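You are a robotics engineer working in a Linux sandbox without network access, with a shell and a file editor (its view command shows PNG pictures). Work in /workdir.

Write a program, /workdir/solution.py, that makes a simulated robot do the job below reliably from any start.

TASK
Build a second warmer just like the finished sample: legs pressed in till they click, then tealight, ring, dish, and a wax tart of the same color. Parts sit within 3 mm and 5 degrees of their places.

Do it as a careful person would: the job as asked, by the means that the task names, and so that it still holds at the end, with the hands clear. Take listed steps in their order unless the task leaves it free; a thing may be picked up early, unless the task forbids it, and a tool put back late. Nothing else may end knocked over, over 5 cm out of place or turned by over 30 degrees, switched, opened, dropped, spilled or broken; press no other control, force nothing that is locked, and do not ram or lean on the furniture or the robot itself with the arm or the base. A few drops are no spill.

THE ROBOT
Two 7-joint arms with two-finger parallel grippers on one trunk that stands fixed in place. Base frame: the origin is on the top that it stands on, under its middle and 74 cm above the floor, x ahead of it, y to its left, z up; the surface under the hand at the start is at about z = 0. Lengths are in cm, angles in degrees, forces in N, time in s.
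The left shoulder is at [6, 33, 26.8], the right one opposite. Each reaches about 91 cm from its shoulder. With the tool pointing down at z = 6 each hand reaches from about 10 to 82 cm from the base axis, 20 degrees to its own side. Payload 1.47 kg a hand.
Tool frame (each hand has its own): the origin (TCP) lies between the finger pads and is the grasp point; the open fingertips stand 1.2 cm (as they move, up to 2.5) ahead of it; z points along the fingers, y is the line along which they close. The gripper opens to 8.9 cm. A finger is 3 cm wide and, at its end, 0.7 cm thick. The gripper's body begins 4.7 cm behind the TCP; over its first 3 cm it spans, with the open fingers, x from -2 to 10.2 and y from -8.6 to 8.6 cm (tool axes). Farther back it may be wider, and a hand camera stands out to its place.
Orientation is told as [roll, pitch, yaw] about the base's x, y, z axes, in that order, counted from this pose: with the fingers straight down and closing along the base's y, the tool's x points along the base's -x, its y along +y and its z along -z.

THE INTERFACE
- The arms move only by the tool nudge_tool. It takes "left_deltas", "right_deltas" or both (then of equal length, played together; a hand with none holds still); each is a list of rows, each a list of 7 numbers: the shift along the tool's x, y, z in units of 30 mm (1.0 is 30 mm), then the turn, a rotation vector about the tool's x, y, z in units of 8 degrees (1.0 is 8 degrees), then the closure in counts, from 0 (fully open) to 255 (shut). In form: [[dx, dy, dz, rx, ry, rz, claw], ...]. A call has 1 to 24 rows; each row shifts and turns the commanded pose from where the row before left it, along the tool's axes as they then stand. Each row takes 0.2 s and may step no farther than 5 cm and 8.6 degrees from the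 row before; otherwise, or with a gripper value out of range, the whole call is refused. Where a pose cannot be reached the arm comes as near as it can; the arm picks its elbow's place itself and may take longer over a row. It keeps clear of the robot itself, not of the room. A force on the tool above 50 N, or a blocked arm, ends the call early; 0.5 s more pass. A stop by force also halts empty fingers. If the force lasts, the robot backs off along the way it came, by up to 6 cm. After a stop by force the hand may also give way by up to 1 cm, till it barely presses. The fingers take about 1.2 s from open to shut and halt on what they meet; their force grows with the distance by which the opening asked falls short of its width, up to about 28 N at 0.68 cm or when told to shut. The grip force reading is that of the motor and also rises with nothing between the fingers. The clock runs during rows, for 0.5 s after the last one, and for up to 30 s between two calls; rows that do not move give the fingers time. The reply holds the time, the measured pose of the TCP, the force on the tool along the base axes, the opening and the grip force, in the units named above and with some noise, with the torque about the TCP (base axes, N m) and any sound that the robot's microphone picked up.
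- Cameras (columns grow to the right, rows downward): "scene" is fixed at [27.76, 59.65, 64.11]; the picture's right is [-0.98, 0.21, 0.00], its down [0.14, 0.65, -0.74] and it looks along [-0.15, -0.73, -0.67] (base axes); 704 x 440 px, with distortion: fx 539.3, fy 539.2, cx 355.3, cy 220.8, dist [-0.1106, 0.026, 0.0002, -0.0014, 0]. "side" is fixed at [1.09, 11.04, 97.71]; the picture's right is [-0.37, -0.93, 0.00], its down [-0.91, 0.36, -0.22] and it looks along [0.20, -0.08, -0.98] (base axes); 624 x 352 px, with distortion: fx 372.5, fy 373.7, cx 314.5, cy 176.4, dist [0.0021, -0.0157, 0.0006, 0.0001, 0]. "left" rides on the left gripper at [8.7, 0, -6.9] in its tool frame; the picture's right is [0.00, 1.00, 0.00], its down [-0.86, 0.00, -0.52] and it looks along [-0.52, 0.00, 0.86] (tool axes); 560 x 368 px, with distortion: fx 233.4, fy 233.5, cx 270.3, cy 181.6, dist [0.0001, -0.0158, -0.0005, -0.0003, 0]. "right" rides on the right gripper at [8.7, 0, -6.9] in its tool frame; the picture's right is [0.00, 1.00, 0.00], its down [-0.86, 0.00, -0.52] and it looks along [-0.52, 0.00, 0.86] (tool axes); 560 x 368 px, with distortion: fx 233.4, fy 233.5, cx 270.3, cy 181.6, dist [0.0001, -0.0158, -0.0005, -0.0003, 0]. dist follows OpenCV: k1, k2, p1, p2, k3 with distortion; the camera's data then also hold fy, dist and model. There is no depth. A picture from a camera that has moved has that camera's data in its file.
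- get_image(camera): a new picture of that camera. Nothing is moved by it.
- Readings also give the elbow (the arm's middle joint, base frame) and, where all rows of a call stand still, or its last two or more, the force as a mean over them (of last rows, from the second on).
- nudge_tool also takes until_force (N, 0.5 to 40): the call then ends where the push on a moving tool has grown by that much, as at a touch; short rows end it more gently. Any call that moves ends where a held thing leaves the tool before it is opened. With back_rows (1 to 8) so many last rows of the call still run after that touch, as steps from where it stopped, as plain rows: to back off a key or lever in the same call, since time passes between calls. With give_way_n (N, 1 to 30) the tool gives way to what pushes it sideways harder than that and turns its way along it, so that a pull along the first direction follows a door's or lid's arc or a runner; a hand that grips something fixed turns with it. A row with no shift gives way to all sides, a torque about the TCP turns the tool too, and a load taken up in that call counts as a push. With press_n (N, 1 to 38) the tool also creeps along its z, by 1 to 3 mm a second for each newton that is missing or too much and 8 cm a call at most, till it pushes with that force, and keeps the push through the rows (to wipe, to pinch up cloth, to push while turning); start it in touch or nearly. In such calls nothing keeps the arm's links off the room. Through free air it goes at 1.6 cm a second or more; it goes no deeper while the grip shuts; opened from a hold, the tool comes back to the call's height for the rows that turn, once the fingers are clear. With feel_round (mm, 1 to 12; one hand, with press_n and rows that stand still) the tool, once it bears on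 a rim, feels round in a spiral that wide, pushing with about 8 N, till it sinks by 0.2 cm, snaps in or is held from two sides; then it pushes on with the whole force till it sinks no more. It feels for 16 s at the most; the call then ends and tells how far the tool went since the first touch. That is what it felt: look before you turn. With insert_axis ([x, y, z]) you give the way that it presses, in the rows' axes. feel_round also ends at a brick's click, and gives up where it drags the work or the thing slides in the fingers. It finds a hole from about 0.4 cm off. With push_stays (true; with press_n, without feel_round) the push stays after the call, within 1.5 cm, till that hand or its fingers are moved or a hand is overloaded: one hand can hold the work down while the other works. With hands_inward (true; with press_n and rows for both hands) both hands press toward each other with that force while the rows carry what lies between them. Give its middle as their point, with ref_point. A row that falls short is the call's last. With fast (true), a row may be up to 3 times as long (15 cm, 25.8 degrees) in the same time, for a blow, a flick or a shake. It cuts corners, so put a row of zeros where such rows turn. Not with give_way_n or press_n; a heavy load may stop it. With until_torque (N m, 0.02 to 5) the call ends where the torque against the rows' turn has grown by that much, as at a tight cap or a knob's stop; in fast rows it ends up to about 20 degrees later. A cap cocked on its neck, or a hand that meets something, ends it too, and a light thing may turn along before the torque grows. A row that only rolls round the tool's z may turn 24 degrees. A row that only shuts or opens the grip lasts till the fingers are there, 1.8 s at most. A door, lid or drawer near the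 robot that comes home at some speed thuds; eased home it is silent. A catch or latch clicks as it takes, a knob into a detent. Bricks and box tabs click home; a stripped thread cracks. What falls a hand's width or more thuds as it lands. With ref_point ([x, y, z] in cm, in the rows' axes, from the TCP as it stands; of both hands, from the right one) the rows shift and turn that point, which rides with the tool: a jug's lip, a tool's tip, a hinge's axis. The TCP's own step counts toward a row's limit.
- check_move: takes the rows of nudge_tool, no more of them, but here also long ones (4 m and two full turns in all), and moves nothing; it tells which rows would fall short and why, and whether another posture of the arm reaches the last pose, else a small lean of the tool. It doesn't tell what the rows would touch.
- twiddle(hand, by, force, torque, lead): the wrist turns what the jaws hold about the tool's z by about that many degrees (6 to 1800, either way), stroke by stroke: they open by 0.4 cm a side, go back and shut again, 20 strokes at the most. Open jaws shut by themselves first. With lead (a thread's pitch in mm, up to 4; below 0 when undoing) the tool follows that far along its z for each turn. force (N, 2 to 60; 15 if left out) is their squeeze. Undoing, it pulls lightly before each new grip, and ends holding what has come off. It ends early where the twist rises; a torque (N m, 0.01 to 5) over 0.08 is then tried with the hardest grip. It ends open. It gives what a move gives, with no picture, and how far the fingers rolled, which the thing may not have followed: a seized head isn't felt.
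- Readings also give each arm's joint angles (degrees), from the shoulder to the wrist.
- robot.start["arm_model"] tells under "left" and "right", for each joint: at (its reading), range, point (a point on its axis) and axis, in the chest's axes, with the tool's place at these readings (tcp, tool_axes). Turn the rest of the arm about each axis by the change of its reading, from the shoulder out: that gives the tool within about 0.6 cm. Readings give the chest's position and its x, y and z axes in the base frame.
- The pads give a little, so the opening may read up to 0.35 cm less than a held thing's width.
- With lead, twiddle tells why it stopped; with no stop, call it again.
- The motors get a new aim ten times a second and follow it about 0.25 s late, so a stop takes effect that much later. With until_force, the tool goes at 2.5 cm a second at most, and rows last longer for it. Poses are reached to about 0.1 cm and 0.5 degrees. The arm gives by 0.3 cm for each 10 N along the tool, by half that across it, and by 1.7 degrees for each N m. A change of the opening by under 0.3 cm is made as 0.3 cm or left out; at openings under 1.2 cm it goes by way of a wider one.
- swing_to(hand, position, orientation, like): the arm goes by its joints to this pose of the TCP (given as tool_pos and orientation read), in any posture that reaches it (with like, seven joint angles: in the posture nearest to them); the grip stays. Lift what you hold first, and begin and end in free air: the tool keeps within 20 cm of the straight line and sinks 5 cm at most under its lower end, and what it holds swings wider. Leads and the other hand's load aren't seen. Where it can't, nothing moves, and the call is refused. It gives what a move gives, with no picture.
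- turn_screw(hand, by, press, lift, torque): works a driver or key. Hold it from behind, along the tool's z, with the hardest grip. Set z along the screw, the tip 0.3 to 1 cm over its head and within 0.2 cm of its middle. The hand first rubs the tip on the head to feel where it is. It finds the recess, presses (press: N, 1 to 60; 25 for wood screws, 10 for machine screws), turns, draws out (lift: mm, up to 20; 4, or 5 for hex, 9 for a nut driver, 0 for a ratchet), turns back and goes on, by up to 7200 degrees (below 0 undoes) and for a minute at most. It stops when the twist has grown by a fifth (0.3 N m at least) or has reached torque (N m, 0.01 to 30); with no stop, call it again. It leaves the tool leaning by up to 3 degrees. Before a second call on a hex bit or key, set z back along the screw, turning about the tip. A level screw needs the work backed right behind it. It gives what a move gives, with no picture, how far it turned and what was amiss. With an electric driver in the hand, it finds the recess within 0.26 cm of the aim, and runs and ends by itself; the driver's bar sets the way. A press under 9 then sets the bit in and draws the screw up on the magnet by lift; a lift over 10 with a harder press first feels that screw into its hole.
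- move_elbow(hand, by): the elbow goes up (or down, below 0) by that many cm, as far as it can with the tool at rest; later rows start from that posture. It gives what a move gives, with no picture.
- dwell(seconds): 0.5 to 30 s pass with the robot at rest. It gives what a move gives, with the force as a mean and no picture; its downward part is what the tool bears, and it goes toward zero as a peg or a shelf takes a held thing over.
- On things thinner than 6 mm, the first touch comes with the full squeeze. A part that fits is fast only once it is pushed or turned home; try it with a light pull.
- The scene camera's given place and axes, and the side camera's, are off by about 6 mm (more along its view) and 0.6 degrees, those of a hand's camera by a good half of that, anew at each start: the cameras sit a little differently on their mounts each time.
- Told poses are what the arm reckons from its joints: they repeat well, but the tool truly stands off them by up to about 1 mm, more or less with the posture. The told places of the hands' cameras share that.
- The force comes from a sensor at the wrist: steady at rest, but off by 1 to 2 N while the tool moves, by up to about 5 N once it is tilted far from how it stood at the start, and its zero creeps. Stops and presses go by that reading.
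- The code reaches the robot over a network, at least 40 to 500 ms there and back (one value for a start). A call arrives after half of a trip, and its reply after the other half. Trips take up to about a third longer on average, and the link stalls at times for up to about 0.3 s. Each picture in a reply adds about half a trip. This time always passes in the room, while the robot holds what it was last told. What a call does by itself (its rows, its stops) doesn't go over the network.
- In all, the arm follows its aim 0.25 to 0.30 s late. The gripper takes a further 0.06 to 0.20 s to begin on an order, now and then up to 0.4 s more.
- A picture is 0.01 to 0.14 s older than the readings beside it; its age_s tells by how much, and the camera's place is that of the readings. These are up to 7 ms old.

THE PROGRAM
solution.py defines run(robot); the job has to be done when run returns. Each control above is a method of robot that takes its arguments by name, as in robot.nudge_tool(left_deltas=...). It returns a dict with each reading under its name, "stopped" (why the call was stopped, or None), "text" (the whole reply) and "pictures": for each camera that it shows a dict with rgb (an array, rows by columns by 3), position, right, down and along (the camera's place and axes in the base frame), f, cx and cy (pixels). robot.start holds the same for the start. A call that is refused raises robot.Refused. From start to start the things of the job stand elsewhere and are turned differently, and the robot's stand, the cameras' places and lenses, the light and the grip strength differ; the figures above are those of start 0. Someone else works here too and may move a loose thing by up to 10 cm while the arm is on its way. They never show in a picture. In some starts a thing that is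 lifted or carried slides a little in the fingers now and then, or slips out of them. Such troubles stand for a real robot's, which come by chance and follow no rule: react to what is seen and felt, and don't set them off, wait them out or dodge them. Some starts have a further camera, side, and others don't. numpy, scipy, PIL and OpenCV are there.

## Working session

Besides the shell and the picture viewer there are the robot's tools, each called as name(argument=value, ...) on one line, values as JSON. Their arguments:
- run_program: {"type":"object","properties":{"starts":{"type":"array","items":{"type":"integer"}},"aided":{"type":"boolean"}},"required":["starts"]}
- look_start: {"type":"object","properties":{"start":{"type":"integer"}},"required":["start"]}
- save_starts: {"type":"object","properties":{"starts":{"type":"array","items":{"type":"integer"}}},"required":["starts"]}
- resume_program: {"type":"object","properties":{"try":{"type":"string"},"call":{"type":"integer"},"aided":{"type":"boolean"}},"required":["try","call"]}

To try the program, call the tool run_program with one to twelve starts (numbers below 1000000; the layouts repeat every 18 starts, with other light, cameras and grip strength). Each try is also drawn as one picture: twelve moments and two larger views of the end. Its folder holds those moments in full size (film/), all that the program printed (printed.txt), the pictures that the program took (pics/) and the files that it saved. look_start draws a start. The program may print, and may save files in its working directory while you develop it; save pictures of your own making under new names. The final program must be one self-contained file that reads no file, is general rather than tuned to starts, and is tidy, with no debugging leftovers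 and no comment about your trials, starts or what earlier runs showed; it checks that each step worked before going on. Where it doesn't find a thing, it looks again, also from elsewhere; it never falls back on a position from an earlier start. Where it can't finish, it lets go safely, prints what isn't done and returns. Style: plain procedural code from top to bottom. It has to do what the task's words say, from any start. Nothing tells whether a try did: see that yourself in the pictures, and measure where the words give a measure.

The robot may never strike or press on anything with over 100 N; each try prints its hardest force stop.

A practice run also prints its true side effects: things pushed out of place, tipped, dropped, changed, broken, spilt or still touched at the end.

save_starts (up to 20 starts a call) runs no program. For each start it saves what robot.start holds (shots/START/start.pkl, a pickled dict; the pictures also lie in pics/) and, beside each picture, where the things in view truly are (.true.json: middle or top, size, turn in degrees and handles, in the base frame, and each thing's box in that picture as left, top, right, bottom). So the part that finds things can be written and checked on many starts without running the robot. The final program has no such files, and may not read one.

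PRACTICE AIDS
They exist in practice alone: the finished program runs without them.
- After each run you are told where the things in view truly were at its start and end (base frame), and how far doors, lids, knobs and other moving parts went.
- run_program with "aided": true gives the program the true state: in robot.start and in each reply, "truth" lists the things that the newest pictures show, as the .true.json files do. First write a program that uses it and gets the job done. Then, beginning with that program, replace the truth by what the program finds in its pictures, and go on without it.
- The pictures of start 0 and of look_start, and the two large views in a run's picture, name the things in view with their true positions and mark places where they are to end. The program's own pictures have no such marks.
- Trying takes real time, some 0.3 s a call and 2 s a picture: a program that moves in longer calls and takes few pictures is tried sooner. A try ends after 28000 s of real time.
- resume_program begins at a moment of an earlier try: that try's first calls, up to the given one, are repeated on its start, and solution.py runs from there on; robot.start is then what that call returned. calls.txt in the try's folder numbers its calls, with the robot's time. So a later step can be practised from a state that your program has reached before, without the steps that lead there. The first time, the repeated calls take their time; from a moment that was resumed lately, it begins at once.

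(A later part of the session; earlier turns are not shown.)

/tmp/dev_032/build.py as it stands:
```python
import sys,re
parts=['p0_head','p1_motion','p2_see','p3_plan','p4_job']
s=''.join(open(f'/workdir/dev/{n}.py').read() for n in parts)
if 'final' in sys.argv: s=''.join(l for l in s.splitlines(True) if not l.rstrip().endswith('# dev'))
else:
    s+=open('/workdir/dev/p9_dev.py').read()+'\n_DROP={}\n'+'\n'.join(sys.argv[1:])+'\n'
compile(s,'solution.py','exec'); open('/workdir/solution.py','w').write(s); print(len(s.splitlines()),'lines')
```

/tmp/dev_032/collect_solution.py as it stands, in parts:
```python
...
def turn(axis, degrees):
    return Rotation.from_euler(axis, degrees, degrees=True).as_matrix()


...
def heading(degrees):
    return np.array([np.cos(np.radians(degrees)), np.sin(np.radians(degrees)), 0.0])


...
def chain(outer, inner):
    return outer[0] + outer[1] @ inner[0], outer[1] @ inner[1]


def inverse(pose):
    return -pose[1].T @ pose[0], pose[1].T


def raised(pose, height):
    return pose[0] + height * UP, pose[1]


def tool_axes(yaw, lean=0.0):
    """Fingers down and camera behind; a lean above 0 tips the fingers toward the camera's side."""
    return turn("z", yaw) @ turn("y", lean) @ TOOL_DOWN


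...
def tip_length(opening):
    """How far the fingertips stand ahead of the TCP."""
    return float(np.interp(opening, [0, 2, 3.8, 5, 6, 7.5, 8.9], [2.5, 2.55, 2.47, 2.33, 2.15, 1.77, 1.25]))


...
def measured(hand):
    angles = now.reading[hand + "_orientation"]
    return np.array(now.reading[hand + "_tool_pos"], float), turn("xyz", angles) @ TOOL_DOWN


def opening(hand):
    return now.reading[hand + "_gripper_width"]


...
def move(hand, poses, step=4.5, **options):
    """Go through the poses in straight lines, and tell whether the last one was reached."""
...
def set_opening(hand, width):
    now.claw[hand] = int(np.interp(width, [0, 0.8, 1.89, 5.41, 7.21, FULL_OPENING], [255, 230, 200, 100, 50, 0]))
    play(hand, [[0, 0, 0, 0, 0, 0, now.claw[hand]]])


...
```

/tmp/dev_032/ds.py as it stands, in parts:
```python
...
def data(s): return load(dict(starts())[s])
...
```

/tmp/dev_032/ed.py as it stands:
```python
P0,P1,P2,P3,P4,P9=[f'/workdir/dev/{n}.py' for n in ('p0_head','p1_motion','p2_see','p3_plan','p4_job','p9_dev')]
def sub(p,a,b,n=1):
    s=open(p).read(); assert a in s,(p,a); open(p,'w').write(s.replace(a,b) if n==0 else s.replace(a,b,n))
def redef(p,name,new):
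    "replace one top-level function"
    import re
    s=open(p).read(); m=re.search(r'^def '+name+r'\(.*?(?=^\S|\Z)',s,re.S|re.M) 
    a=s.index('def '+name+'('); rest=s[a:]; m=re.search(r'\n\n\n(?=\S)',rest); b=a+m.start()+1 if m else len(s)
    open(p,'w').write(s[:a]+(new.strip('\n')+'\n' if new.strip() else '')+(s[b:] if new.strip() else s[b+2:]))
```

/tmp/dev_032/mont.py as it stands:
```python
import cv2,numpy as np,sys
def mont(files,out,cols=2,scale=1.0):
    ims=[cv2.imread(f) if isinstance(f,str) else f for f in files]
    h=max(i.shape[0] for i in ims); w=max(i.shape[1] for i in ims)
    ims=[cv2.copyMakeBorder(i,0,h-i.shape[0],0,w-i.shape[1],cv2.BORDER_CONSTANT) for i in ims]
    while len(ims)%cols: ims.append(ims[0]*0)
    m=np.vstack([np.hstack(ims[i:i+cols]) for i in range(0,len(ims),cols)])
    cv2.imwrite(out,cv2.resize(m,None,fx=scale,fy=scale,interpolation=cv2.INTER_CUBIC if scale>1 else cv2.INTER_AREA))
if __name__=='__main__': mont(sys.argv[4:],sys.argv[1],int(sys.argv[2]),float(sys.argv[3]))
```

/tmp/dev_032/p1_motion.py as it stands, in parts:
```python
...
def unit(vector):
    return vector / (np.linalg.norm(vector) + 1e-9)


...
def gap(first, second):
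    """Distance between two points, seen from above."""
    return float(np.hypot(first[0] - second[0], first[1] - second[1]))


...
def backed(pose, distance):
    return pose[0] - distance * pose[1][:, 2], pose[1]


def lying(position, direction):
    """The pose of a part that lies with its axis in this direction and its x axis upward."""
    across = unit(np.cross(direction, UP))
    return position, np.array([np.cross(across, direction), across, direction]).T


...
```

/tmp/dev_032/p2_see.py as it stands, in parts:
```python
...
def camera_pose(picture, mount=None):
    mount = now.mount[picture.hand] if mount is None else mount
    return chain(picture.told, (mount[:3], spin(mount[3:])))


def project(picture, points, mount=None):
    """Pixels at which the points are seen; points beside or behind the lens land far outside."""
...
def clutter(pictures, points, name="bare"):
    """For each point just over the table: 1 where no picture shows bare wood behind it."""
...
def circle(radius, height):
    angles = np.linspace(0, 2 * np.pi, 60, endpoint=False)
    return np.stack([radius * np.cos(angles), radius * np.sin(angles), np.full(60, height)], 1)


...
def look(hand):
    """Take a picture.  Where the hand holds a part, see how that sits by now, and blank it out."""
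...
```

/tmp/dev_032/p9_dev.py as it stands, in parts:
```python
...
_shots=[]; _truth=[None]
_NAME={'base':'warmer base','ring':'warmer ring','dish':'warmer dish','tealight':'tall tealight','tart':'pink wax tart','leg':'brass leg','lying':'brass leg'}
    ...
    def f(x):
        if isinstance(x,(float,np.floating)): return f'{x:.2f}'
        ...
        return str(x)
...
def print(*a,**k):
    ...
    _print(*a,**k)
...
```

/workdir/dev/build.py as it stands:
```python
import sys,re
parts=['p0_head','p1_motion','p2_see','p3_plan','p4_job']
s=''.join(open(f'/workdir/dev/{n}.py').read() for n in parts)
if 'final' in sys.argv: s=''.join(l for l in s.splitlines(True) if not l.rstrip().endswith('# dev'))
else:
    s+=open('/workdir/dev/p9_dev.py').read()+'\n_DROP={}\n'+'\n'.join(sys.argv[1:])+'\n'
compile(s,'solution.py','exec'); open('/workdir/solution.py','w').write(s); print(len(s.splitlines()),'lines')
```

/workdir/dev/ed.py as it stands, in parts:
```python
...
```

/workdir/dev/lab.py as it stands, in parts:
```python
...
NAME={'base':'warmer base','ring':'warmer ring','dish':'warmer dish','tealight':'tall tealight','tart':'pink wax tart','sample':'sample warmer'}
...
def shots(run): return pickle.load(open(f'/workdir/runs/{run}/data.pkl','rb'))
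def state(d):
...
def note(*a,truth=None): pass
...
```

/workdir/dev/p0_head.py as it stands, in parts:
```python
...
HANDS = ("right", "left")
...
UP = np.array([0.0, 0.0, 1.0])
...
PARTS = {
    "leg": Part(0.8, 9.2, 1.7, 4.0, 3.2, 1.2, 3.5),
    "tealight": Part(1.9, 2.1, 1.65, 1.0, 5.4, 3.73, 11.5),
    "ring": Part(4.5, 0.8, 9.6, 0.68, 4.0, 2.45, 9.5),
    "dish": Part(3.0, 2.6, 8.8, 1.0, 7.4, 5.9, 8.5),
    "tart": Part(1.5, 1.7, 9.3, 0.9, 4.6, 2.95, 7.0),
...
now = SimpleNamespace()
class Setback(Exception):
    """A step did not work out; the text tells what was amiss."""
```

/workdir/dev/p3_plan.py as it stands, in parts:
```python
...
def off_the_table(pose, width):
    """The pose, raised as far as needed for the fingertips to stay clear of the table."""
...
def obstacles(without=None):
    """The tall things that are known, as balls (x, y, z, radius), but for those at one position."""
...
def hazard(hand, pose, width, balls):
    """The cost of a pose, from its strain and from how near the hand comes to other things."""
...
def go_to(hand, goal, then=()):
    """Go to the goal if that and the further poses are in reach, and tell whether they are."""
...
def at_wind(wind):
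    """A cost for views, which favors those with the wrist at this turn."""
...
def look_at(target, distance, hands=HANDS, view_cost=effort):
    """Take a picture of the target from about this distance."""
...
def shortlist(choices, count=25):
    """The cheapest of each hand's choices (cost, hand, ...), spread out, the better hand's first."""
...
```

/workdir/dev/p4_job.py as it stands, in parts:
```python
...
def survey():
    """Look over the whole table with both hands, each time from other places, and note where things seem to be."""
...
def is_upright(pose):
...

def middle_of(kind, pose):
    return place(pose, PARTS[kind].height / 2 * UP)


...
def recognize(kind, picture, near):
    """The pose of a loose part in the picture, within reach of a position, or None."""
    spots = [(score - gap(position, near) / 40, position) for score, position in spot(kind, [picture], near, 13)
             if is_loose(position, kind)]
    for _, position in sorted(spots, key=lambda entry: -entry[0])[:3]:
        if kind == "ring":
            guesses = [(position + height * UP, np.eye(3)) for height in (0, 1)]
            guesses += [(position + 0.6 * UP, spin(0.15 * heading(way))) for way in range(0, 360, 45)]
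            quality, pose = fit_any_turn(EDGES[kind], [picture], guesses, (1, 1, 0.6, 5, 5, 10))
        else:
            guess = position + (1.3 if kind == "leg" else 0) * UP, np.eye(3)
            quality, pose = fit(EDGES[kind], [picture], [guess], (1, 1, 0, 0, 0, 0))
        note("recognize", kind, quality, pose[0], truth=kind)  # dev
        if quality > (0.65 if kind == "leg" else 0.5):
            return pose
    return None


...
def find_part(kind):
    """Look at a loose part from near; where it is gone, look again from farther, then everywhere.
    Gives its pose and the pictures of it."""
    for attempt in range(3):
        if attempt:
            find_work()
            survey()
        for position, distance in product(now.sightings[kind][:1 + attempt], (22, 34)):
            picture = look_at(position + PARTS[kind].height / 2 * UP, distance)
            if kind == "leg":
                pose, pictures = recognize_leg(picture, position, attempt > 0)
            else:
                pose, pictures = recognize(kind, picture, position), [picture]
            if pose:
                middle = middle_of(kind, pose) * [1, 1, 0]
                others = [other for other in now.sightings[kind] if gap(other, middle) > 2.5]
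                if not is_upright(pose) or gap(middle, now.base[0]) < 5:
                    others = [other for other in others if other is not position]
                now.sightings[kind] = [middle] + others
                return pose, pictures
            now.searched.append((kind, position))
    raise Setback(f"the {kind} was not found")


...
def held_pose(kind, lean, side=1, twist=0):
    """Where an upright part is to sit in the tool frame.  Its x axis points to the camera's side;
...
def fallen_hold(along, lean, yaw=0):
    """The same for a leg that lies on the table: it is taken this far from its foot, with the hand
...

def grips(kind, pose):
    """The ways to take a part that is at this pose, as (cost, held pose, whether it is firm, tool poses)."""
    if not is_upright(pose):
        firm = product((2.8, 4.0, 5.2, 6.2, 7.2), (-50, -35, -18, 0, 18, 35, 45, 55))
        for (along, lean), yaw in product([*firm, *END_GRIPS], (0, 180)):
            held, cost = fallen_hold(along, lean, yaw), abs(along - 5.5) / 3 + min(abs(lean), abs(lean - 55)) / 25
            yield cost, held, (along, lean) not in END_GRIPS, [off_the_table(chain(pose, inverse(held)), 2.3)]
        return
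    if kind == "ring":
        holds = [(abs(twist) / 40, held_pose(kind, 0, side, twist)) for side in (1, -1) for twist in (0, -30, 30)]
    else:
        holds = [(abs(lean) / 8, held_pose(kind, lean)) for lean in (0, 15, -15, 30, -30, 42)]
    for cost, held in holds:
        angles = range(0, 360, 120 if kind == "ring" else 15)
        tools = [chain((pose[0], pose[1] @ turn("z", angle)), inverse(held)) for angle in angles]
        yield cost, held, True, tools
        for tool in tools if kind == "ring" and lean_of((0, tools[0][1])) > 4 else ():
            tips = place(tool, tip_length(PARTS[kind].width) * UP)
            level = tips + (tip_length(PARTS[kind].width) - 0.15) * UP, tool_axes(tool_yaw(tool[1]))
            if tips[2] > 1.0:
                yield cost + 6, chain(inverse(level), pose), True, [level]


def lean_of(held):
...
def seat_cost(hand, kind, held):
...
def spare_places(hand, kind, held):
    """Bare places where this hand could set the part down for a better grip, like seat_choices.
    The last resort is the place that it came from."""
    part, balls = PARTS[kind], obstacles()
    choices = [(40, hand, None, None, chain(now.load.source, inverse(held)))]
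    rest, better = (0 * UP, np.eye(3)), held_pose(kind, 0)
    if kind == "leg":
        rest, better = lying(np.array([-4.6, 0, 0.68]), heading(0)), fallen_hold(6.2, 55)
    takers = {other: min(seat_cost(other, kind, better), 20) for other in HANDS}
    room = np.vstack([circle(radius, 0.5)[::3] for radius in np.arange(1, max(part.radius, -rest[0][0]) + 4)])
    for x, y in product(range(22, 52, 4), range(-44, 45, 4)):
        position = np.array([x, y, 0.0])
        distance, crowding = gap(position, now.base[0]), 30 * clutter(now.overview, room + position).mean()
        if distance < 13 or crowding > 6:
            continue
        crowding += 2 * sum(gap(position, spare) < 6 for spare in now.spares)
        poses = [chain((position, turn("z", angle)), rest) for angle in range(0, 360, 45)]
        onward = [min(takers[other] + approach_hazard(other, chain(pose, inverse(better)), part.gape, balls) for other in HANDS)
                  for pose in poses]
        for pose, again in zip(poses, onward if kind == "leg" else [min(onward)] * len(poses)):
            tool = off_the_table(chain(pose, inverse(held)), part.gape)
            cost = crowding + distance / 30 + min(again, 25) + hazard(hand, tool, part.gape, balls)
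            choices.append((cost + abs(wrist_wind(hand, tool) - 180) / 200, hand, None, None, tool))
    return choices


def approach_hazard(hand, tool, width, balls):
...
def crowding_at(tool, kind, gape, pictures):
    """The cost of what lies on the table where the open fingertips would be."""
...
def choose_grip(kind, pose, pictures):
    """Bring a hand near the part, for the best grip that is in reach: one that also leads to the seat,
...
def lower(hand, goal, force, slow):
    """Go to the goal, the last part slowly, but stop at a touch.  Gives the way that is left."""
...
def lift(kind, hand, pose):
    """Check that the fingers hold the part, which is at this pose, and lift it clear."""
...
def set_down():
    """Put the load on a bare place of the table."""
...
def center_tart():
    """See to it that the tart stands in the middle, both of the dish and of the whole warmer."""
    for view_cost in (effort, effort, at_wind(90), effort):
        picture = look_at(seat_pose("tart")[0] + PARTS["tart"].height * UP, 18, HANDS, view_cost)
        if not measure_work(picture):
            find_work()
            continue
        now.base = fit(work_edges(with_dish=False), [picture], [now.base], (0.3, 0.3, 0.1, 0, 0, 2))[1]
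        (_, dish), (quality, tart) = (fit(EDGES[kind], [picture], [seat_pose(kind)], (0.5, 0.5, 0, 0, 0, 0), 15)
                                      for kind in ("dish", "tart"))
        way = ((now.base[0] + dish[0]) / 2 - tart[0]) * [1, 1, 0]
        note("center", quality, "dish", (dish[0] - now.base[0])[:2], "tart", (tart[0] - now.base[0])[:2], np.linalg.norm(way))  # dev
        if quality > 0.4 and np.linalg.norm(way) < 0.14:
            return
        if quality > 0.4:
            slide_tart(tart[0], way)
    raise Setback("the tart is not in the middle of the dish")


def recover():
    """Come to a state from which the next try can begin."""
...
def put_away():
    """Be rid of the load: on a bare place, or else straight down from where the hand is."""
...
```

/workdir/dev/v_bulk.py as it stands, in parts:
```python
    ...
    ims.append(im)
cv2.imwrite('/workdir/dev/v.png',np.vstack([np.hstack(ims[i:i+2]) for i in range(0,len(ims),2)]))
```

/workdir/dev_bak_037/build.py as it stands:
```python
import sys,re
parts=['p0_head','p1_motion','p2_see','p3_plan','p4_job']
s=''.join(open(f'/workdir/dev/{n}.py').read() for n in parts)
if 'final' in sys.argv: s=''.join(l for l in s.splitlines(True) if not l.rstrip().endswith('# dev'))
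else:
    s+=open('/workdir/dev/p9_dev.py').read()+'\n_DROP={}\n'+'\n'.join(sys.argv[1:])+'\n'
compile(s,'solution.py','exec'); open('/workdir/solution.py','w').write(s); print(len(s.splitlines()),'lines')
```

```bash
cd /workdir; cat > /tmp/e2.py <<'EOF'
import sys; sys.path.insert(0,'/workdir/dev')
from ed import *
sub(P4,'''def middle_of(kind, pose):''','''def tilt_of(pose):
    """How a part rests: 0 when upright, 90 on its side, 180 upside down."""
    return 0 if is_upright(pose) else 180 if pose[1][2, 2] < -0.8 else 90


def resting(kind, tilt):
    """The pose of a part that rests on the table at the origin, with its top tipped this far toward -x."""
    part, axes = PARTS[kind], turn("y", -tilt)
    return (part.radius if tilt == 90 else part.height / 2) * UP - part.height / 2 * axes[:, 2], axes


def middle_of(kind, pose):''')
sub(P4,'''def grips(kind, pose):''','''def tipped_hold(kind, tilt, lean):
    """The same for any other part that has tipped over.  A hand that leans far enough takes it
    in a corner of the pads, and can then give it a quarter turn toward upright."""
    axes = tool_axes(180 * (lean > 0), lean)
    corner = -1.6 * np.sign(lean), 0, tip_length(PARTS[kind].width)
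    return chain(inverse((0.12 * UP - axes @ corner, axes)), resting(kind, tilt))


def grips(kind, pose):''')
sub(P4,'''    if not is_upright(pose):
        firm = product(''','''    if kind == "leg" and not is_upright(pose):
        firm = product(''')
sub(P4,'''    if kind == "ring":
        holds = [(abs(twist)''','''    if not is_upright(pose):
        holds = [(cost, tipped_hold(kind, tilt_of(pose), lean)) for cost, lean in ((0, 55), (1, 62), (1, -30), (2, -36), (20, 0))]
    elif kind == "ring":
        holds = [(abs(twist)''')
sub(P4,'''angles = range(0, 360, 120 if kind == "ring" else 15)''','''angles = range(0, 360, 360 if tilt_of(pose) == 90 else 120 if kind == "ring" else 15)''')
sub(P4,'''    rest, better = (0 * UP, np.eye(3)), held_pose(kind, 0)
    if kind == "leg":
        rest, better = lying(np.array([-4.6, 0, 0.68]), heading(0)), fallen_hold(6.2, 55)
    takers = {other: min(seat_cost(other, kind, better), 20) for other in HANDS}
''','''    if kind == "leg":
        rest, better = lying(np.array([-4.6, 0, 0.68]), heading(0)), fallen_hold(6.2, 55)
    else:
        tilt = next(tilt for tilt in (0, 90, 180) if lean_of(chain(resting(kind, tilt), inverse(held))) < 66 or tilt == 180)
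        rest, better = resting(kind, tilt), tipped_hold(kind, tilt, 55) if tilt else held_pose(kind, 0)
    takers = {other: min(seat_cost(other, kind, better if kind == "leg" else held_pose(kind, 0)), 20) for other in HANDS}
''')
sub(P4,'''onward if kind == "leg" else [min(onward)]''','''onward if tilt_of(rest) == 90 else [min(onward)]''')
sub(P4,'''    if not is_upright(pose):
        gape, balls = 2.3''','''    if kind == "leg" and not is_upright(pose):
        gape, balls = 2.3''')
sub(P4,'''    if not is_upright(pose):
        pose = lying(seen[0]''','''    if tilt_of(pose) == 90:
        pose = lying(seen[0]''')
sub(P2,'''        if quality > 0.4:
            load.pose''','''        if quality > 0.4 and (load.kind == "leg" or is_upright(load.source)):
            load.pose''')
EOF
python3 /tmp/e2.py
cat > dev/x_tip.py <<'EOF'
_state={}
def _true(kind,near):
    for cam in ('scene','left','right'):
        ts=[t for t in now.robot.get_image(camera=cam).get('truth') or [] if t['name']==_NAME[kind] and gap(t['centre'],near)<15]
        if ts: return ts[0]
def _from_truth(kind,t):
    c=np.array(t['centre'])
    axes=_state[kind][1]
    return c-PARTS[kind].height/2*axes[:,2],axes
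def _views(kind,tag):
    mid=middle_of(kind,_state[kind])
    for d,w in ((22,60),(22,180),(34,300),(22,250)):
        try:
            look_at(mid,d,HANDS,at_wind(w)); _shots[-1].update(tag=tag,kind=kind,axes=_state[kind][1])
        except Setback as e: print(e)
def close_on(kind,hand,held,tool):
    look(hand); _shots[-1].update(tag='pre',kind=kind,axes=_state[kind][1])
    pose=chain(tool,held)
    tool=off_the_table(tool,opening(hand))
    move(hand,[backed(tool,2.5)],2.0,until_force=6)
    short=lower(hand,tool,4,0.6)
    set_opening(hand,0); note('closed',kind,short,opening(hand),now.reading[hand+'_ft_force'])
    return pose
def _quarter(kind):
    mid=middle_of(kind,_state[kind]); p=look_at(mid,22)
    t=[t for t in _truth[0] if t['name']==_NAME[kind]][0]
    pose=_state[kind]=_from_truth(kind,t); note('before',kind,t)
    hand,held,tool,firm=choose_grip(kind,pose,[p])
    pose=close_on(kind,hand,held,tool); lift(kind,hand,pose)
    load=now.load; _lg=let_go; rel=[]
    def lg(h,w):
        rel.append(chain(measured(h),load.pose)); _lg(h,w)
    globals()['let_go']=lg
    try: set_down()
    finally: globals()['let_go']=_lg
    z=rel[0][1][:,2]; now.robot.dwell(seconds=1.5); t=_true(kind,rel[0][0]); note('after',kind,middle_of(kind,rel[0]),t)
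    _state[kind]=lying(rel[0][0],unit(z*[1,1,0])) if abs(z[2])<0.5 else (rel[0][0],np.eye(3))
    if t: _state[kind]=_from_truth(kind,t)
def _flipframe(kind):
    p,a=_state[kind]; _state[kind]=(p+PARTS[kind].height*a[:,2],a@turn('y',180))
def _invert_dish():
    pose,pics=find_part('dish'); held=held_pose('dish',-30); ch=[]
    for hand,a in product(HANDS,range(0,360,15)):
        tool=chain((pose[0],turn('z',a)),inverse(held)); ch.append((approach_hazard(hand,tool,7.4,obstacles())+crowding_at(tool,'dish',7.4,pics),hand,tool))
    _state['dish']=pose
    for _,hand,tool in shortlist(ch):
        if go_to(hand,backed(tool,7.5),[tool]): break
    set_opening(hand,7.4); pose=close_on('dish',hand,held,tool); lift('dish',hand,pose); ch=[]
    room=np.vstack([circle(r,0.5)[::3] for r in range(1,9)])
    for x,y,a in product(range(26,50,4),range(-44,45,4),range(0,360,30)):
        tool=np.array([x,y,8.0]),tool_axes(a,100)
        ch.append((30*clutter(now.overview,room+[x,y,0]).mean()+hazard(hand,tool,7,obstacles()),hand,tool))
    for _,hand,tool in shortlist(ch,60):
        if go_to(hand,raised(tool,10),[tool]): break
    else: print('no way')
    move(hand,[tool],1.0,until_force=4); now.load=None; set_opening(hand,8.5); move(hand,[raised(now.aim[hand],15)])
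    now.robot.dwell(seconds=2); t=_true('dish',tool[0]); note('dish dropped',t)
    _state['dish']=(0*UP,turn('y',180)); _state['dish']=_from_truth('dish',t)
def _tagged_survey(tag):
    n=len(_shots); survey()
    for d in _shots[n:]: d.update(tag='survey '+tag,states=dict(_state))
def _try(f,*a):
    try: f(*a)
    except (Setback,TypeError,IndexError) as e:
        print('failed',f.__name__,a,e); recover()
        if now.load: put_away()
def install_leg(n):
    if n>1: return
    for kind in ('tealight','tart'):
        _state[kind]=find_part(kind)[0]; _flipframe(kind); _try(_quarter,kind); _flipframe(kind); _views(kind,'side'); _flipframe(kind)
    _try(_invert_dish); _views('dish','inverted')
    _tagged_survey('side')
    for kind in ('tealight','tart'):
        _try(_quarter,kind); _flipframe(kind); _views(kind,'inverted')
    _tagged_survey('inverted')
    _try(_quarter,'dish')
def install(n): pass
def center_tart(): pass
EOF
python3 dev/build.py "$(cat dev/x_tip.py)"
```

```text
1896 lines
```

run_program(starts=[0,5], aided=true)

```text
start 0: the program ran to its end; ended at 758 s after 452 calls; force stops 0; side effects: none; picture: runs/039_start0/film.png
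truly, at the start (base frame, cm): warmer base middle [24.7, -0.1, 1.2], turned -92.0 degrees; tall tealight middle [10.3, 1.0, 1.1], turned -114.0 degrees; warmer ring middle [31.0, -15.9, 0.4], turned 140.0 degrees; warmer dish middle [19.8, -37.2, 1.3], turned -32.0 degrees; pink wax tart middle [18.0, 19.6, 0.9], turned -168.0 degrees; brass leg middle [42.2, 18.3, 5.9], turned -115.0 degrees; brass leg middle [40.2, 13.8, 5.9], turned -115.0 degrees; brass leg middle [38.1, 9.3, 5.9], turned -115.0 degrees; sample warmer middle [40.0, -2.0, 7.7], turned -90.0 degrees; leg block middle [40.2, 13.8, 1.0], turned -115.0 degrees; ring rest middle [21.5, -17.0, 0.5], turned -90.0 degrees; green wax tart middle [29.0, -27.0, 0.9], turned -90.0 degrees; carousel turntable middle [68.0, -12.0, 10.3], turned 90.0 degrees; leaflet middle [50.6, -40.0, 13.3], turned 90.0 degrees
truly, at the end (base frame, cm): 
failed _quarter ('tart',) the fingers did not close on the tart
no way
failed _invert_dish () 'NoneType' object is not subscriptable
failed _quarter ('tealight',) the left arm fell short of its goal
failed _quarter ('tart',) list index out of range
failed _quarter ('dish',) list index out of range
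The warmer is built.

start 5: the program ran to its end; ended at 775 s after 485 calls; force stops 0; side effects: none; picture: runs/039_start5/film.png
truly, at the start (base frame, cm): warmer base middle [34.3, -32.7, 1.2], turned -53.0 degrees; tall tealight middle [15.3, -0.1, 1.1], turned 92.0 degrees; warmer ring middle [54.3, -61.9, 0.4], turned 153.0 degrees; warmer dish middle [41.7, -49.6, 1.3], turned 112.0 degrees; pink wax tart middle [17.8, -26.1, 0.9], turned 37.0 degrees; brass leg middle [22.9, -4.8, 5.9], turned -36.0 degrees; brass leg middle [26.9, -7.8, 5.9], turned -36.0 degrees; brass leg middle [31.0, -10.7, 5.9], turned -36.0 degrees; sample warmer middle [50.9, -15.6, 7.7], turned -45.0 degrees; leg block middle [26.9, -7.8, 1.0], turned -36.0 degrees; ring rest middle [48.4, -39.3, 0.5], turned -45.0 degrees; carousel turntable middle [77.8, -2.8, 10.3], turned 135.0 degrees; green wax tart middle [60.8, -41.0, 0.9], turned -45.0 degrees
truly, at the end (base frame, cm): 
failed _quarter ('tart',) something lies where the tart was to be set down
no way
failed _invert_dish () 'NoneType' object is not subscriptable
failed _quarter ('tart',) list index out of range
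failed _quarter ('dish',) list index out of range
The warmer is built.
```

```bash
cd /workdir; for s in 0 5; do grep -E "before|after|closed|grip |set down|PRINT|dropped" runs/039_start$s/log.txt | sed "s/'size': \[[^]]*\], //; s/'name': //" | cut -c1-200; echo; done
```

```text
146 #18 before tealight {'tall tealight', 'centre': [10.3, 1.0, 1.1], 'yaw': -114.0, 'tilt': 0, 'foot_top_z': [0.0, 2.1]} 
150 #18 grip tealight right cost 8.31 yaw -150.00 lean 30.00 crowd 0.02 at [-0.15 0.00 -0.96] True 
162 #19 closed tealight 0.07 3.67 [0.4, 0.3, 0.4] 
180 #20 set down tealight left 0.05 [30.00 -37.05 2.82] 
184 #20 after tealight [29.97 -35.97 2.77] {'tall tealight', 'centre': [30.0, -35.9, 1.9], 'yaw': 0.0, 'tilt': 90, 'foot_top_z': [-0.7, 4.5]} 
240 #26 before tart {'pink wax tart', 'centre': [18.0, 19.6, 0.9], 'yaw': -168.0, 'tilt': 0, 'foot_top_z': [0.0, 1.7]} 
246 #26 grip tart right cost 8.00 yaw -180.00 lean 30.00 crowd 0.14 at [-0.13 0.00 -1.39] True 
255 #27 closed tart 0.05 0.00 [0.0, 0.5, 0.0] 
255 #27 PRINT failed _quarter ('tart',) the fingers did not close on the tart 
341 #33 closed dish 0.05 6.00 [-0.1, -0.8, 0.0] 
342 #33 PRINT no way 
362 #33 dish dropped None 
362 #33 PRINT failed _invert_dish () 'NoneType' object is not subscriptable 
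505 #46 before tealight {'tall tealight', 'centre': [30.0, -35.9, 1.9], 'yaw': 0.0, 'tilt': 90, 'foot_top_z': [-0.7, 4.5]} 
509 #46 grip tealight left cost 10.14 yaw -90.00 lean 30.00 crowd 0.21 at [1.16 0.00 0.90] True 
521 #47 closed tealight 0.06 3.67 [-0.2, -0.1, -0.3] 
532 #47 PRINT failed _quarter ('tealight',) the left arm fell short of its goal 
552 #48 set down tealight left 0.12 [22.00 16.00 1.79] 
602 #53 PRINT failed _quarter ('tart',) list index out of range 
742 #66 PRINT failed _quarter ('dish',) list index out of range 
758 #66 PRINT The warmer is built. 

160 #18 before tealight {'tall tealight', 'centre': [15.3, -0.1, 1.1], 'yaw': 92.0, 'tilt': 0, 'foot_top_z': [0.0, 2.1]} 
164 #18 grip tealight right cost 7.67 yaw -90.00 lean 30.00 crowd 0.00 at [-0.15 0.00 -0.96] True 
174 #19 closed tealight 0.03 3.77 [0.1, -0.1, 0.6] 
192 #20 set down tealight left 0.03 [21.26 -44.74 2.77] 
195 #20 after tealight [22.04 -44.01 2.68] {'tall tealight', 'centre': [22.4, -43.7, 1.9], 'yaw': 135.0, 'tilt': 90, 'foot_top_z': [-0.4, 4.1]} 
228 #26 before tart {'pink wax tart', 'centre': [17.8, -26.1, 0.9], 'yaw': 37.0, 'tilt': 0, 'foot_top_z': [0.0, 1.7]} 
233 #26 grip tart right cost 7.66 yaw -150.00 lean 30.00 crowd 0.00 at [-0.13 0.00 -1.39] True 
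242 #27 closed tart 0.09 2.95 [0.0, -0.1, 0.3] 
256 #28 set down tart left 2.66 [21.40 -44.60 2.81] 
256 #28 PRINT failed _quarter ('tart',) something lies where the tart was to be set down 
276 #29 set down tart left 0.06 [22.00 -39.15 2.81] 
369 #35 closed dish 0.07 5.95 [-0.2, -0.1, 0.3] 
370 #35 PRINT no way 
387 #35 dish dropped None 
387 #35 PRINT failed _invert_dish () 'NoneType' object is not subscriptable 
532 #48 before tealight {'tall tealight', 'centre': [22.4, -43.7, 1.9], 'yaw': 135.0, 'tilt': 90, 'foot_top_z': [-0.4, 4.1]} 
537 #48 grip tealight right cost 12.95 yaw -135.24 lean 30.00 crowd 1.74 at [1.16 0.00 0.90] True 
545 #49 closed tealight 2.17 3.48 [0.1, -0.1, -0.1] 
562 #50 set down tealight left 0.08 [42.00 -4.00 0.59] 
566 #50 after tealight [42.01 -4.08 1.52] None 
633 #55 PRINT failed _quarter ('tart',) list index out of range 
762 #68 PRINT failed _quarter ('dish',) list index out of range 
775 #68 PRINT The warmer is built. 
```

```bash
cd /workdir; cat > dev/e_tip.py <<'EOF'
import sys; sys.path.insert(0,'/workdir/dev')
from lab import *
from mont import mont
def crop2(p,P,half=4,n=160):
    uv=project(p,np.array([P]))[0]; dist=np.linalg.norm(np.array(P)-camera_pose(p)[0]); r=half*233/dist
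    M=np.array([[2*r/n,0,uv[0]-r],[0,2*r/n,uv[1]-r]])
    return cv2.warpAffine(p.rgb[...,::-1].copy(),M,(n,n),flags=cv2.INTER_CUBIC|cv2.WARP_INVERSE_MAP)
if __name__=='__main__':
    ims=[]
    for run in sys.argv[1:]:
        for i,d in enumerate(shots(run)):
            if d.get('kind'):
                ts=[t for t in d['truth'] if t['name']==NAME[d['kind']]]
                if not ts: continue
                t=ts[0]; im=crop2(state(d),t['centre']); cv2.putText(im,f"{i} {d['tag']} t{t['tilt']}",(2,12),0,0.45,(0,0,255),1); ims.append(im)
    mont(ims,'dev/v.png',9)
EOF
python3 dev/e_tip.py 039_start0 039_start5; awk '($1>244 && $1<258) || ($1>519 && $1<534)' runs/039_start0/moves.txt | cut -c1-250;  awk '($1>535 && $1<548)' runs/039_start5/moves.txt | cut -c1-250
```

```text
246.0 right 2 {'until_force': 7} [21.59, 19.55, 9.63] [-0.2, -29.9, -179.8] F [0.4, 0.6, 0.0] w 4.88 q56 7 64 el 47  
247.4 right 1 {} [21.59, 19.56, 9.63] [-0.2, -29.9, -179.8] F [0.3, 0.6, 0.1] w 4.56 q56 7 64 el 47  
250.4 right 3 {'until_force': 6} [19.09, 19.55, 5.27] [-0.2, -29.9, -179.8] F [0.1, 0.6, 0.1] w 4.56 q56 7 57 el 46  
251.9 right 4 {'until_force': 5} [18.14, 19.57, 3.66] [-0.2, -29.9, -179.8] F [0.0, 0.7, 0.0] w 4.56 q56 6 54 el 46  
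253.8 right 6 {'until_force': 4} [17.91, 19.58, 3.17] [0.3, -30.0, 179.9] F [0.0, 0.5, 0.1] w 4.56 q56 6 54 el 45  
255.4 right 1 {} [17.9, 19.57, 3.15] [0.3, -30.0, 179.9] F [0.0, 0.5, 0.0] w 0.0 q56 6 54 el 45  
256.9 right 1 {} [17.9, 19.58, 3.15] [0.3, -30.0, 179.9] F [0.0, 0.5, 0.0] w 3.2 q56 6 54 el 45  
520.7 left 1 {} [30.04, -36.11, 3.07] [0.0, -29.7, -89.9] F [-0.2, -0.1, -0.3] w 3.67 q56 74 36 el 38  
522.0 left 3 {} [30.0, -36.08, 6.12] [0.0, -29.6, -89.9] F [0.4, -0.1, -0.7] w 3.67 q56 72 38 el 40  
522.0 check left 1 [ 30.  -36.1  28. ] -90.0 [28] every row is in reach
522.0 check left 7 [30.  13.2  1.8] 90.0 [8, 12, 20, 20, 20, 14, 2] every row is in reach
529.3 left 24 {} [29.88, 4.32, 20.5] [2.5, 44.0, 123.9] F [0.0, 0.4, -0.3] w 3.67 q56 -88 34 el 41  
530.2 left 5 {} [29.93, 5.34, 20.44] [3.0, 45.8, 120.9] F [0.0, 0.3, -0.4] w 3.67 q56 -87 31 el 40  
531.1 left 4 {'until_force': 7} [29.94, 5.33, 20.46] [3.0, 45.7, 120.9] F [0.0, 0.1, -0.4] w 3.67 q56 -87 31 el 40  
532.0 left 4 {'until_force': 7} [29.94, 5.32, 20.46] [3.0, 45.7, 120.9] F [-0.1, 0.0, -0.6] w 3.67 q56 -87 31 el 40  
532.0 check left 4 [30.  13.2  1.8] 90.0 [20, 18, 14, 2] left hand would fall short: row 2, 3, 4 (row 2: the arm would meet the robot's body; short by 8.2 cm and 32.0 degrees; another posture of the arm reaches the last pose)
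532.0 check left 6 [30.  13.2  1.8] 90.0 [20, 30, 30, 15, 14, 2] left hand would fall short: row 4 (row 4: the arm would meet the robot's body; short by 1.8 cm and 1.0 degrees; another posture of the arm reaches the last pose)
532.0 check left 4 [30.  17.2  1.8] 90.0 [20, 18, 14, 2] left hand would fall short: row 2, 3, 4 (row 2: the arm would meet the robot's body; short by 12.1 cm and 32.0 degrees; another posture of the arm reaches the last pose)
532.0 check left 6 [30.  17.2  1.8] 90.0 [20, 30, 30, 15, 14, 2] left hand would fall short: row 4 (row 4: the arm would meet the robot's body; short by 1.1 cm and 0.0 degrees; another posture of the arm reaches the last pose)
532.0 check left 5 [22.8 16.9  1.8] 45.0 [20, 18, 14, 14, 2] left hand would fall short: row 2, 3, 4, 5 (row 2: the arm would meet the robot's body; short by 6.9 cm and 37.0 degrees; another posture of the arm reaches the last pose)
532.0 check left 8 [22.8 16.9  1.8] 45.0 [20, 30, 30, 30, 30, 20, 14, 2] every row is in reach
535.3 right 13 {} [26.39, -39.82, 14.9] [0.0, -30.0, -135.3] F [0.1, -0.2, -0.1] w 8.83 q56 -16 73 el 55  
536.7 right 1 {'until_force': 7} [26.47, -39.81, 13.07] [0.0, -30.0, -135.3] F [0.0, 0.0, 0.2] w 8.83 q56 -17 69 el 55  
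538.1 right 1 {} [26.45, -39.81, 13.04] [-0.1, -30.0, -135.3] F [-0.2, -0.1, 0.1] w 5.45 q56 -17 69 el 55  
542.5 right 5 {'until_force': 6} [23.23, -42.88, 5.22] [-0.1, -30.0, -135.3] F [0.1, -0.1, -0.1] w 5.45 q56 -27 51 el 56  
543.6 right 4 {'until_force': 5} [23.07, -43.09, 4.96] [-0.1, -30.0, -135.3] F [0.3, -0.2, -0.2] w 5.45 q56 -28 50 el 56  stopped in row 3 (right hand): the force on the tool changed by as much as was asked; the commanded pose now lies on the row's l
545.0 right 1 {} [23.1, -42.99, 4.94] [-0.1, -30.0, -135.3] F [0.1, -0.1, -0.1] w 3.48 q56 -28 50 el 56  
546.2 right 3 {} [23.08, -42.99, 7.95] [-0.1, -30.0, -135.3] F [0.0, -0.3, -0.3] w 3.48 q56 -24 58 el 56  
546.2 check right 6 [39.9 -1.8  1.8] -224.9 [10, 16, 16, 16, 14, 2] every row is in reach
```

View /workdir/dev/v.png

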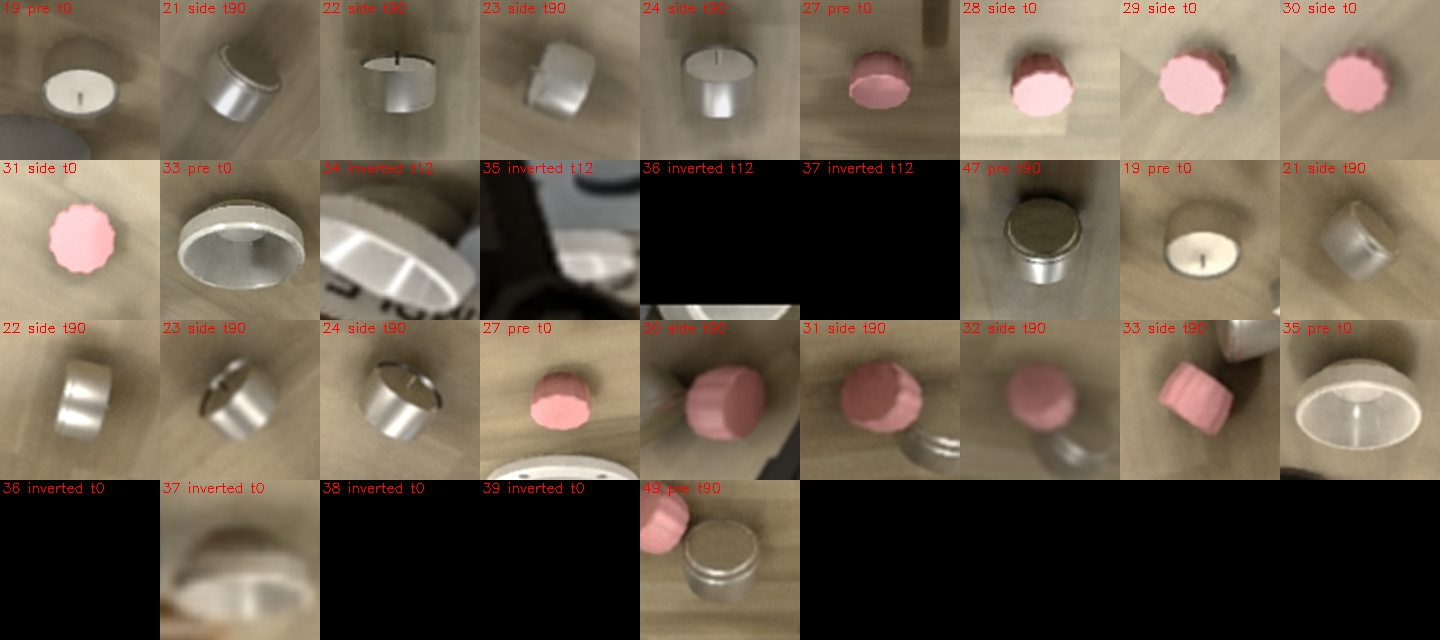

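```bash
cd /workdir; grep -h -A1 -E "FORCED DROP (tealight|tart|dish|ring)" runs/*/log.txt | grep -v "^--" | cut -c1-170 | head -40; echo; grep -H -E "(tealight|tart|dish|ring) slipped" runs/*/log.txt | cut -c1-120; python3 - <<'EOF'
import pickle
for d in pickle.load(open('/workdir/runs/039_start0/data.pkl','rb'))[25:30]:
    print([t['centre'] for t in d['truth'] if 'pink' in t['name']])
EOF
ls runs | wc -l; grep -l -E "warmer is built|Not done" runs/*/log.txt | wc -l
```

```text
413 #39 FORCED DROP dish [38.58 -52.43 6.68] 
413 #39 DROP ended warmer [  9.8 -19.3   1.3] tilt 0; 
256 #28 FORCED DROP tealight [27.17 -9.51 16.49] 
256 #28 DROP ended tall t [-0.  -0.   2.7] tilt 0; 
435 #41 FORCED DROP dish [27.44 -10.14 20.96] 
435 #41 DROP ended warmer [-0.1 -0.1 10.1] tilt 0; 
470 #45 FORCED DROP tart [27.49 -9.80 19.53] 
470 #45 DROP ended pink w [-0.1 -0.2 10.2] tilt 0; green  [  6.5 -27.2   0.9] tilt 0; 
250 #27 FORCED DROP tealight [14.09 11.90 6.37] 
250 #27 DROP ended tall t [-2.5 15.2  1.1] tilt 0; 
319 #34 FORCED DROP ring [15.41 -0.60 21.77] 
319 #34 DROP ended 
575 #50 FORCED DROP dish [10.71 -19.17 9.92] 
575 #50 DROP ended warmer [ -6.1 -13.7   1.3] tilt 0; 
783 #64 FORCED DROP tart [28.74 21.45 12.97] 
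783 #64 DROP ended pink w [13.7 26.2  0.9] tilt 0; 
270 #28 FORCED DROP tealight [19.36 4.93 16.45] 
270 #28 DROP ended tall t [0.1 0.1 2.7] tilt 0; 
306 #31 FORCED DROP ring [20.46 -6.84 16.06] 
306 #31 DROP ended warmer [ 7.9 -9.7  0.4] tilt 0; 
443 #43 FORCED DROP tart [19.07 4.56 19.82] 
443 #43 DROP ended pink w [ 0.1  0.1 10.2] tilt 0; green  [ 14.9 -31.5   0.9] tilt 0; 

runs/018_start3/log.txt:296 #31 PRINT Setback: the ring slipped out of the fingers. 
runs/022_start12/log.txt:355 #36 PRINT Setback: the ring slipped out of the fingers. 
runs/023_start17/log.txt:413 #39 PRINT Setback: the dish slipped out of the fingers. 
runs/023_start17/log.txt:436 #41 PRINT Setback: the dish slipped out of the fingers. 
runs/023_start3/log.txt:256 #28 PRINT Setback: the tealight slipped out of the fingers. 
runs/023_start3/log.txt:435 #41 PRINT Setback: the dish slipped out of the fingers. 
runs/023_start3/log.txt:470 #45 PRINT Setback: the tart slipped out of the fingers. 
runs/023_start8/log.txt:250 #27 PRINT Setback: the tealight slipped out of the fingers. 
runs/023_start8/log.txt:319 #34 PRINT Setback: the ring slipped out of the fingers. 
runs/023_start8/log.txt:575 #50 PRINT Setback: the dish slipped out of the fingers. 
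runs/023_start8/log.txt:783 #64 PRINT Setback: the tart slipped out of the fingers. 
runs/023_start9/log.txt:270 #28 PRINT Setback: the tealight slipped out of the fingers. 
runs/023_start9/log.txt:306 #31 PRINT Setback: the ring slipped out of the fingers. 
runs/023_start9/log.txt:443 #43 PRINT Setback: the tart slipped out of the fingers. 
runs/030_start25/log.txt:521 #44 PRINT Setback: the ring slipped out of the fingers. 
runs/035_start120/log.txt:387 #32 PRINT Setback: the ring slipped out of the fingers. 
runs/036_start131/log.txt:428 #41 PRINT Setback: the tart slipped out of the fingers. 
runs/037_start143/log.txt:474 #36 PRINT Setback: the dish slipped out of the fingers. 
[[18.0, 19.6, 0.9]]
[[18.0, 19.6, 0.9]]
[[18.0, 19.6, 0.9]]
[[24.7, 23.3, 0.9]]
[[24.7, 23.3, 0.9]]
123
74
```

```bash
cd /workdir; python3 - <<'EOF'
s=open('dev/x_tip.py').read()
s=s.replace("held=held_pose('dish',-30)","held=held_pose('dish',55)").replace("tool=np.array([x,y,8.0]),tool_axes(a,100)","tool=np.array([x,y,10.0]),tool_axes(a,-72)")
s=s.replace("    else: print('no way')\n","    else: raise Setback('no way')\n")
a=s.index("def install_leg(n):")
s=s[:a]+'''def _turn(kind):
    _flipframe(kind); _quarter(kind); _flipframe(kind)
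def install_leg(n):
    if n>1: return
    _try(_invert_dish); _views('dish','inverted')
    for kind in ('tealight','tart'):
        for k in range(2):
            _state[kind]=find_part(kind)[0]
            try: _flipframe(kind); _quarter(kind); _flipframe(kind); break
            except Setback as e: print(e); recover()
        now.overview=now.overview
        _views(kind,'side')
        _tagged_survey('side')
    for kind in ('tealight','tart'):
        _flipframe(kind); _try(_quarter,kind); _flipframe(kind); _views(kind,'inverted')
    _tagged_survey('inverted')
    _try(_quarter,'dish')
def install(n): pass
def center_tart(): pass
'''
open('dev/x_tip.py','w').write(s)
EOF
python3 dev/build.py "$(cat dev/x_tip.py)"
```

```text
1903 lines
```

run_program(starts=[1,7], aided=true)

```text
start 1: the program ran to its end; ended at 689 s after 460 calls; force stops 0; side effects: none; picture: runs/040_start1/film.png
truly, at the start (base frame, cm): warmer base middle [18.3, 2.1, 1.2], turned -124.0 degrees; tall tealight middle [32.1, 29.4, 1.1], turned -25.0 degrees; warmer ring middle [18.7, -15.7, 1.4], turned 92.0 degrees; warmer dish middle [21.6, -31.1, 1.3], turned -26.0 degrees; pink wax tart middle [11.8, 22.4, 0.9], turned 76.0 degrees; brass leg middle [40.3, 18.3, 5.9], turned -115.0 degrees; brass leg middle [38.2, 13.8, 5.9], turned -115.0 degrees; brass leg middle [36.0, 9.3, 5.9], turned -115.0 degrees; sample warmer middle [45.0, -2.0, 7.7], turned -90.0 degrees; carousel turntable middle [73.0, -12.0, 10.3], turned 90.0 degrees; leg block middle [38.2, 13.8, 1.0], turned -115.0 degrees; leaflet middle [55.6, -40.0, 13.3], turned 90.0 degrees; green wax tart middle [34.0, -27.0, 0.9], turned -90.0 degrees; teal party t-shirt middle [76.4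, 33.0, 0.2], its own corners (two of the hem, then the upper outer ends) [[99.5, 49.7, 0.2], [99.5, 16.4, 0.2], [64.9, 7.8, 0.3], [64.9, 58.2, 0.3]], the middle of its top edge [56.1, 33.0, 0.2], 100% lying open
truly, at the end (base frame, cm): 
failed _quarter ('tart',) list index out of range
failed _quarter ('dish',) list index out of range
The warmer is built.

start 7: the program ran to its end; ended at 734 s after 459 calls; force stops 0; side effects: none; picture: runs/040_start7/film.png
truly, at the start (base frame, cm): warmer base middle [30.2, -13.8, 1.2], turned -88.0 degrees; tall tealight middle [9.3, 9.0, 1.1], turned -33.0 degrees; warmer ring middle [35.5, -32.8, 1.4], turned 84.0 degrees; warmer dish middle [25.9, -47.6, 1.3], turned -96.0 degrees; pink wax tart middle [41.3, -6.2, 0.9], turned -91.0 degrees; brass leg middle [31.1, 10.6, 5.9], turned -94.0 degrees; brass leg middle [30.8, 5.6, 5.9], turned -94.0 degrees; brass leg middle [30.4, 0.6, 5.9], turned -94.0 degrees; sample warmer middle [45.0, -17.0, 7.7], turned -90.0 degrees; ring rest middle [31.6, -31.0, 0.5], turned -106.0 degrees; leg block middle [30.8, 5.6, 1.0], turned -94.0 degrees; green wax tart middle [34.0, -42.0, 0.9], turned -90.0 degrees; leaflet middle [55.6, -55.0, 13.3], turned 90.0 degrees
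truly, at the end (base frame, cm): 
failed _quarter ('tart',) list index out of range
failed _quarter ('dish',) list index out of range
The warmer is built.
```

```bash
cd /workdir; for s in 1 7; do grep -E "before|after|closed|grip |set down|PRINT|dropped" runs/040_start$s/log.txt | sed "s/'size': \[[^]]*\], //; s/'name': //; s/'foot_top_z.*//" | cut -c1-170; echo; done; python3 dev/e_tip.py 040_start1 040_start7
```

```text
158 #18 closed dish 0.06 5.95 [0.2, 0.3, 0.3] 
190 #18 dish dropped {'warmer dish', 'centre': [23.1, 9.5, 1.3], 'yaw': 178.0, 'tilt': 0, 
234 #24 before tealight {'tall tealight', 'centre': [32.1, 29.4, 1.1], 'yaw': -25.0, 'tilt': 0, 
240 #24 grip tealight right cost 8.31 yaw 30.00 lean 30.00 crowd 0.00 at [-0.15 0.00 -0.96] True 
252 #25 closed tealight 0.05 3.68 [0.2, -1.2, 0.1] 
269 #26 set down tealight left 0.18 [30.00 -37.05 2.79] 
273 #26 after tealight [30.11 -35.86 2.75] {'tall tealight', 'centre': [30.1, -35.8, 1.9], 'yaw': 179.0, 'tilt': 90, 
364 #40 before tart {'pink wax tart', 'centre': [11.8, 22.4, 0.9], 'yaw': 76.0, 'tilt': 0, 
369 #40 grip tart left cost 8.81 yaw -255.00 lean 30.00 crowd 0.33 at [-0.13 0.00 -1.39] True 
378 #41 closed tart 0.06 2.94 [-0.3, -0.2, 1.0] 
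392 #42 set down tart left 0.09 [26.00 32.85 2.83] 
395 #42 after tart [26.02 31.92 2.66] {'pink wax tart', 'centre': [26.6, 29.3, 0.9], 'yaw': 90.0, 'tilt': 0, 
490 #55 before tealight {'tall tealight', 'centre': [30.1, -35.8, 1.9], 'yaw': 179.0, 'tilt': 90, 
508 #55 grip tealight right cost 11.42 yaw 89.79 lean 55.00 crowd 0.75 at [0.95 0.00 2.16] True 
518 #56 closed tealight 0.09 3.68 [-0.3, -0.4, 1.8] 
535 #57 set down tealight left 0.53 [22.00 20.00 0.73] 
539 #57 after tealight [22.01 19.99 2.29] None 
582 #62 PRINT failed _quarter ('tart',) list index out of range 
677 #75 PRINT failed _quarter ('dish',) list index out of range 
689 #75 PRINT The warmer is built. 

159 #18 closed dish 0.07 5.95 [0.1, 0.5, 0.6] 
185 #18 dish dropped {'warmer dish', 'centre': [31.0, 31.2, 1.3], 'yaw': 151.0, 'tilt': 0, 
231 #24 before tealight {'tall tealight', 'centre': [9.3, 9.0, 1.1], 'yaw': -33.0, 'tilt': 0, 
239 #24 grip tealight left cost 8.81 yaw 30.00 lean 55.00 crowd 0.52 at [1.11 0.00 -0.75] True 
250 #25 closed tealight 0.09 3.71 [1.2, 0.5, -0.1] 
269 #26 set down tealight left 0.15 [23.05 20.00 1.90] 
273 #26 after tealight [22.01 19.96 1.96] {'tall tealight', 'centre': [22.0, 19.8, 1.9], 'yaw': 90.0, 'tilt': 90, 
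377 #40 before tart {'pink wax tart', 'centre': [41.3, -6.2, 0.9], 'yaw': -91.0, 'tilt': 0, 
397 #40 grip tart right cost 11.99 yaw -75.00 lean 36.00 crowd 0.02 at [0.18 0.00 -1.39] True 
406 #41 closed tart 0.06 2.88 [-0.7, 0.0, 0.1] 
420 #42 set down tart left 0.03 [26.00 -40.85 2.67] 
424 #42 after tart [26.01 -39.98 2.56] {'pink wax tart', 'centre': [26.0, -40.0, 1.5], 'yaw': -179.0, 'tilt': 90, 
512 #55 before tealight {'tall tealight', 'centre': [22.0, 19.8, 1.9], 'yaw': 90.0, 'tilt': 90, 
531 #55 grip tealight right cost 10.94 yaw 0.04 lean 30.00 crowd 0.32 at [1.16 0.00 0.90] True 
542 #56 closed tealight 0.09 3.68 [0.0, 0.3, 0.3] 
571 #57 set down tealight left 0.07 [22.00 0.00 1.73] 
574 #57 after tealight [22.08 0.01 2.69] None 
632 #62 PRINT failed _quarter ('tart',) list index out of range 
722 #75 PRINT failed _quarter ('dish',) list index out of range 
734 #75 PRINT The warmer is built. 
```

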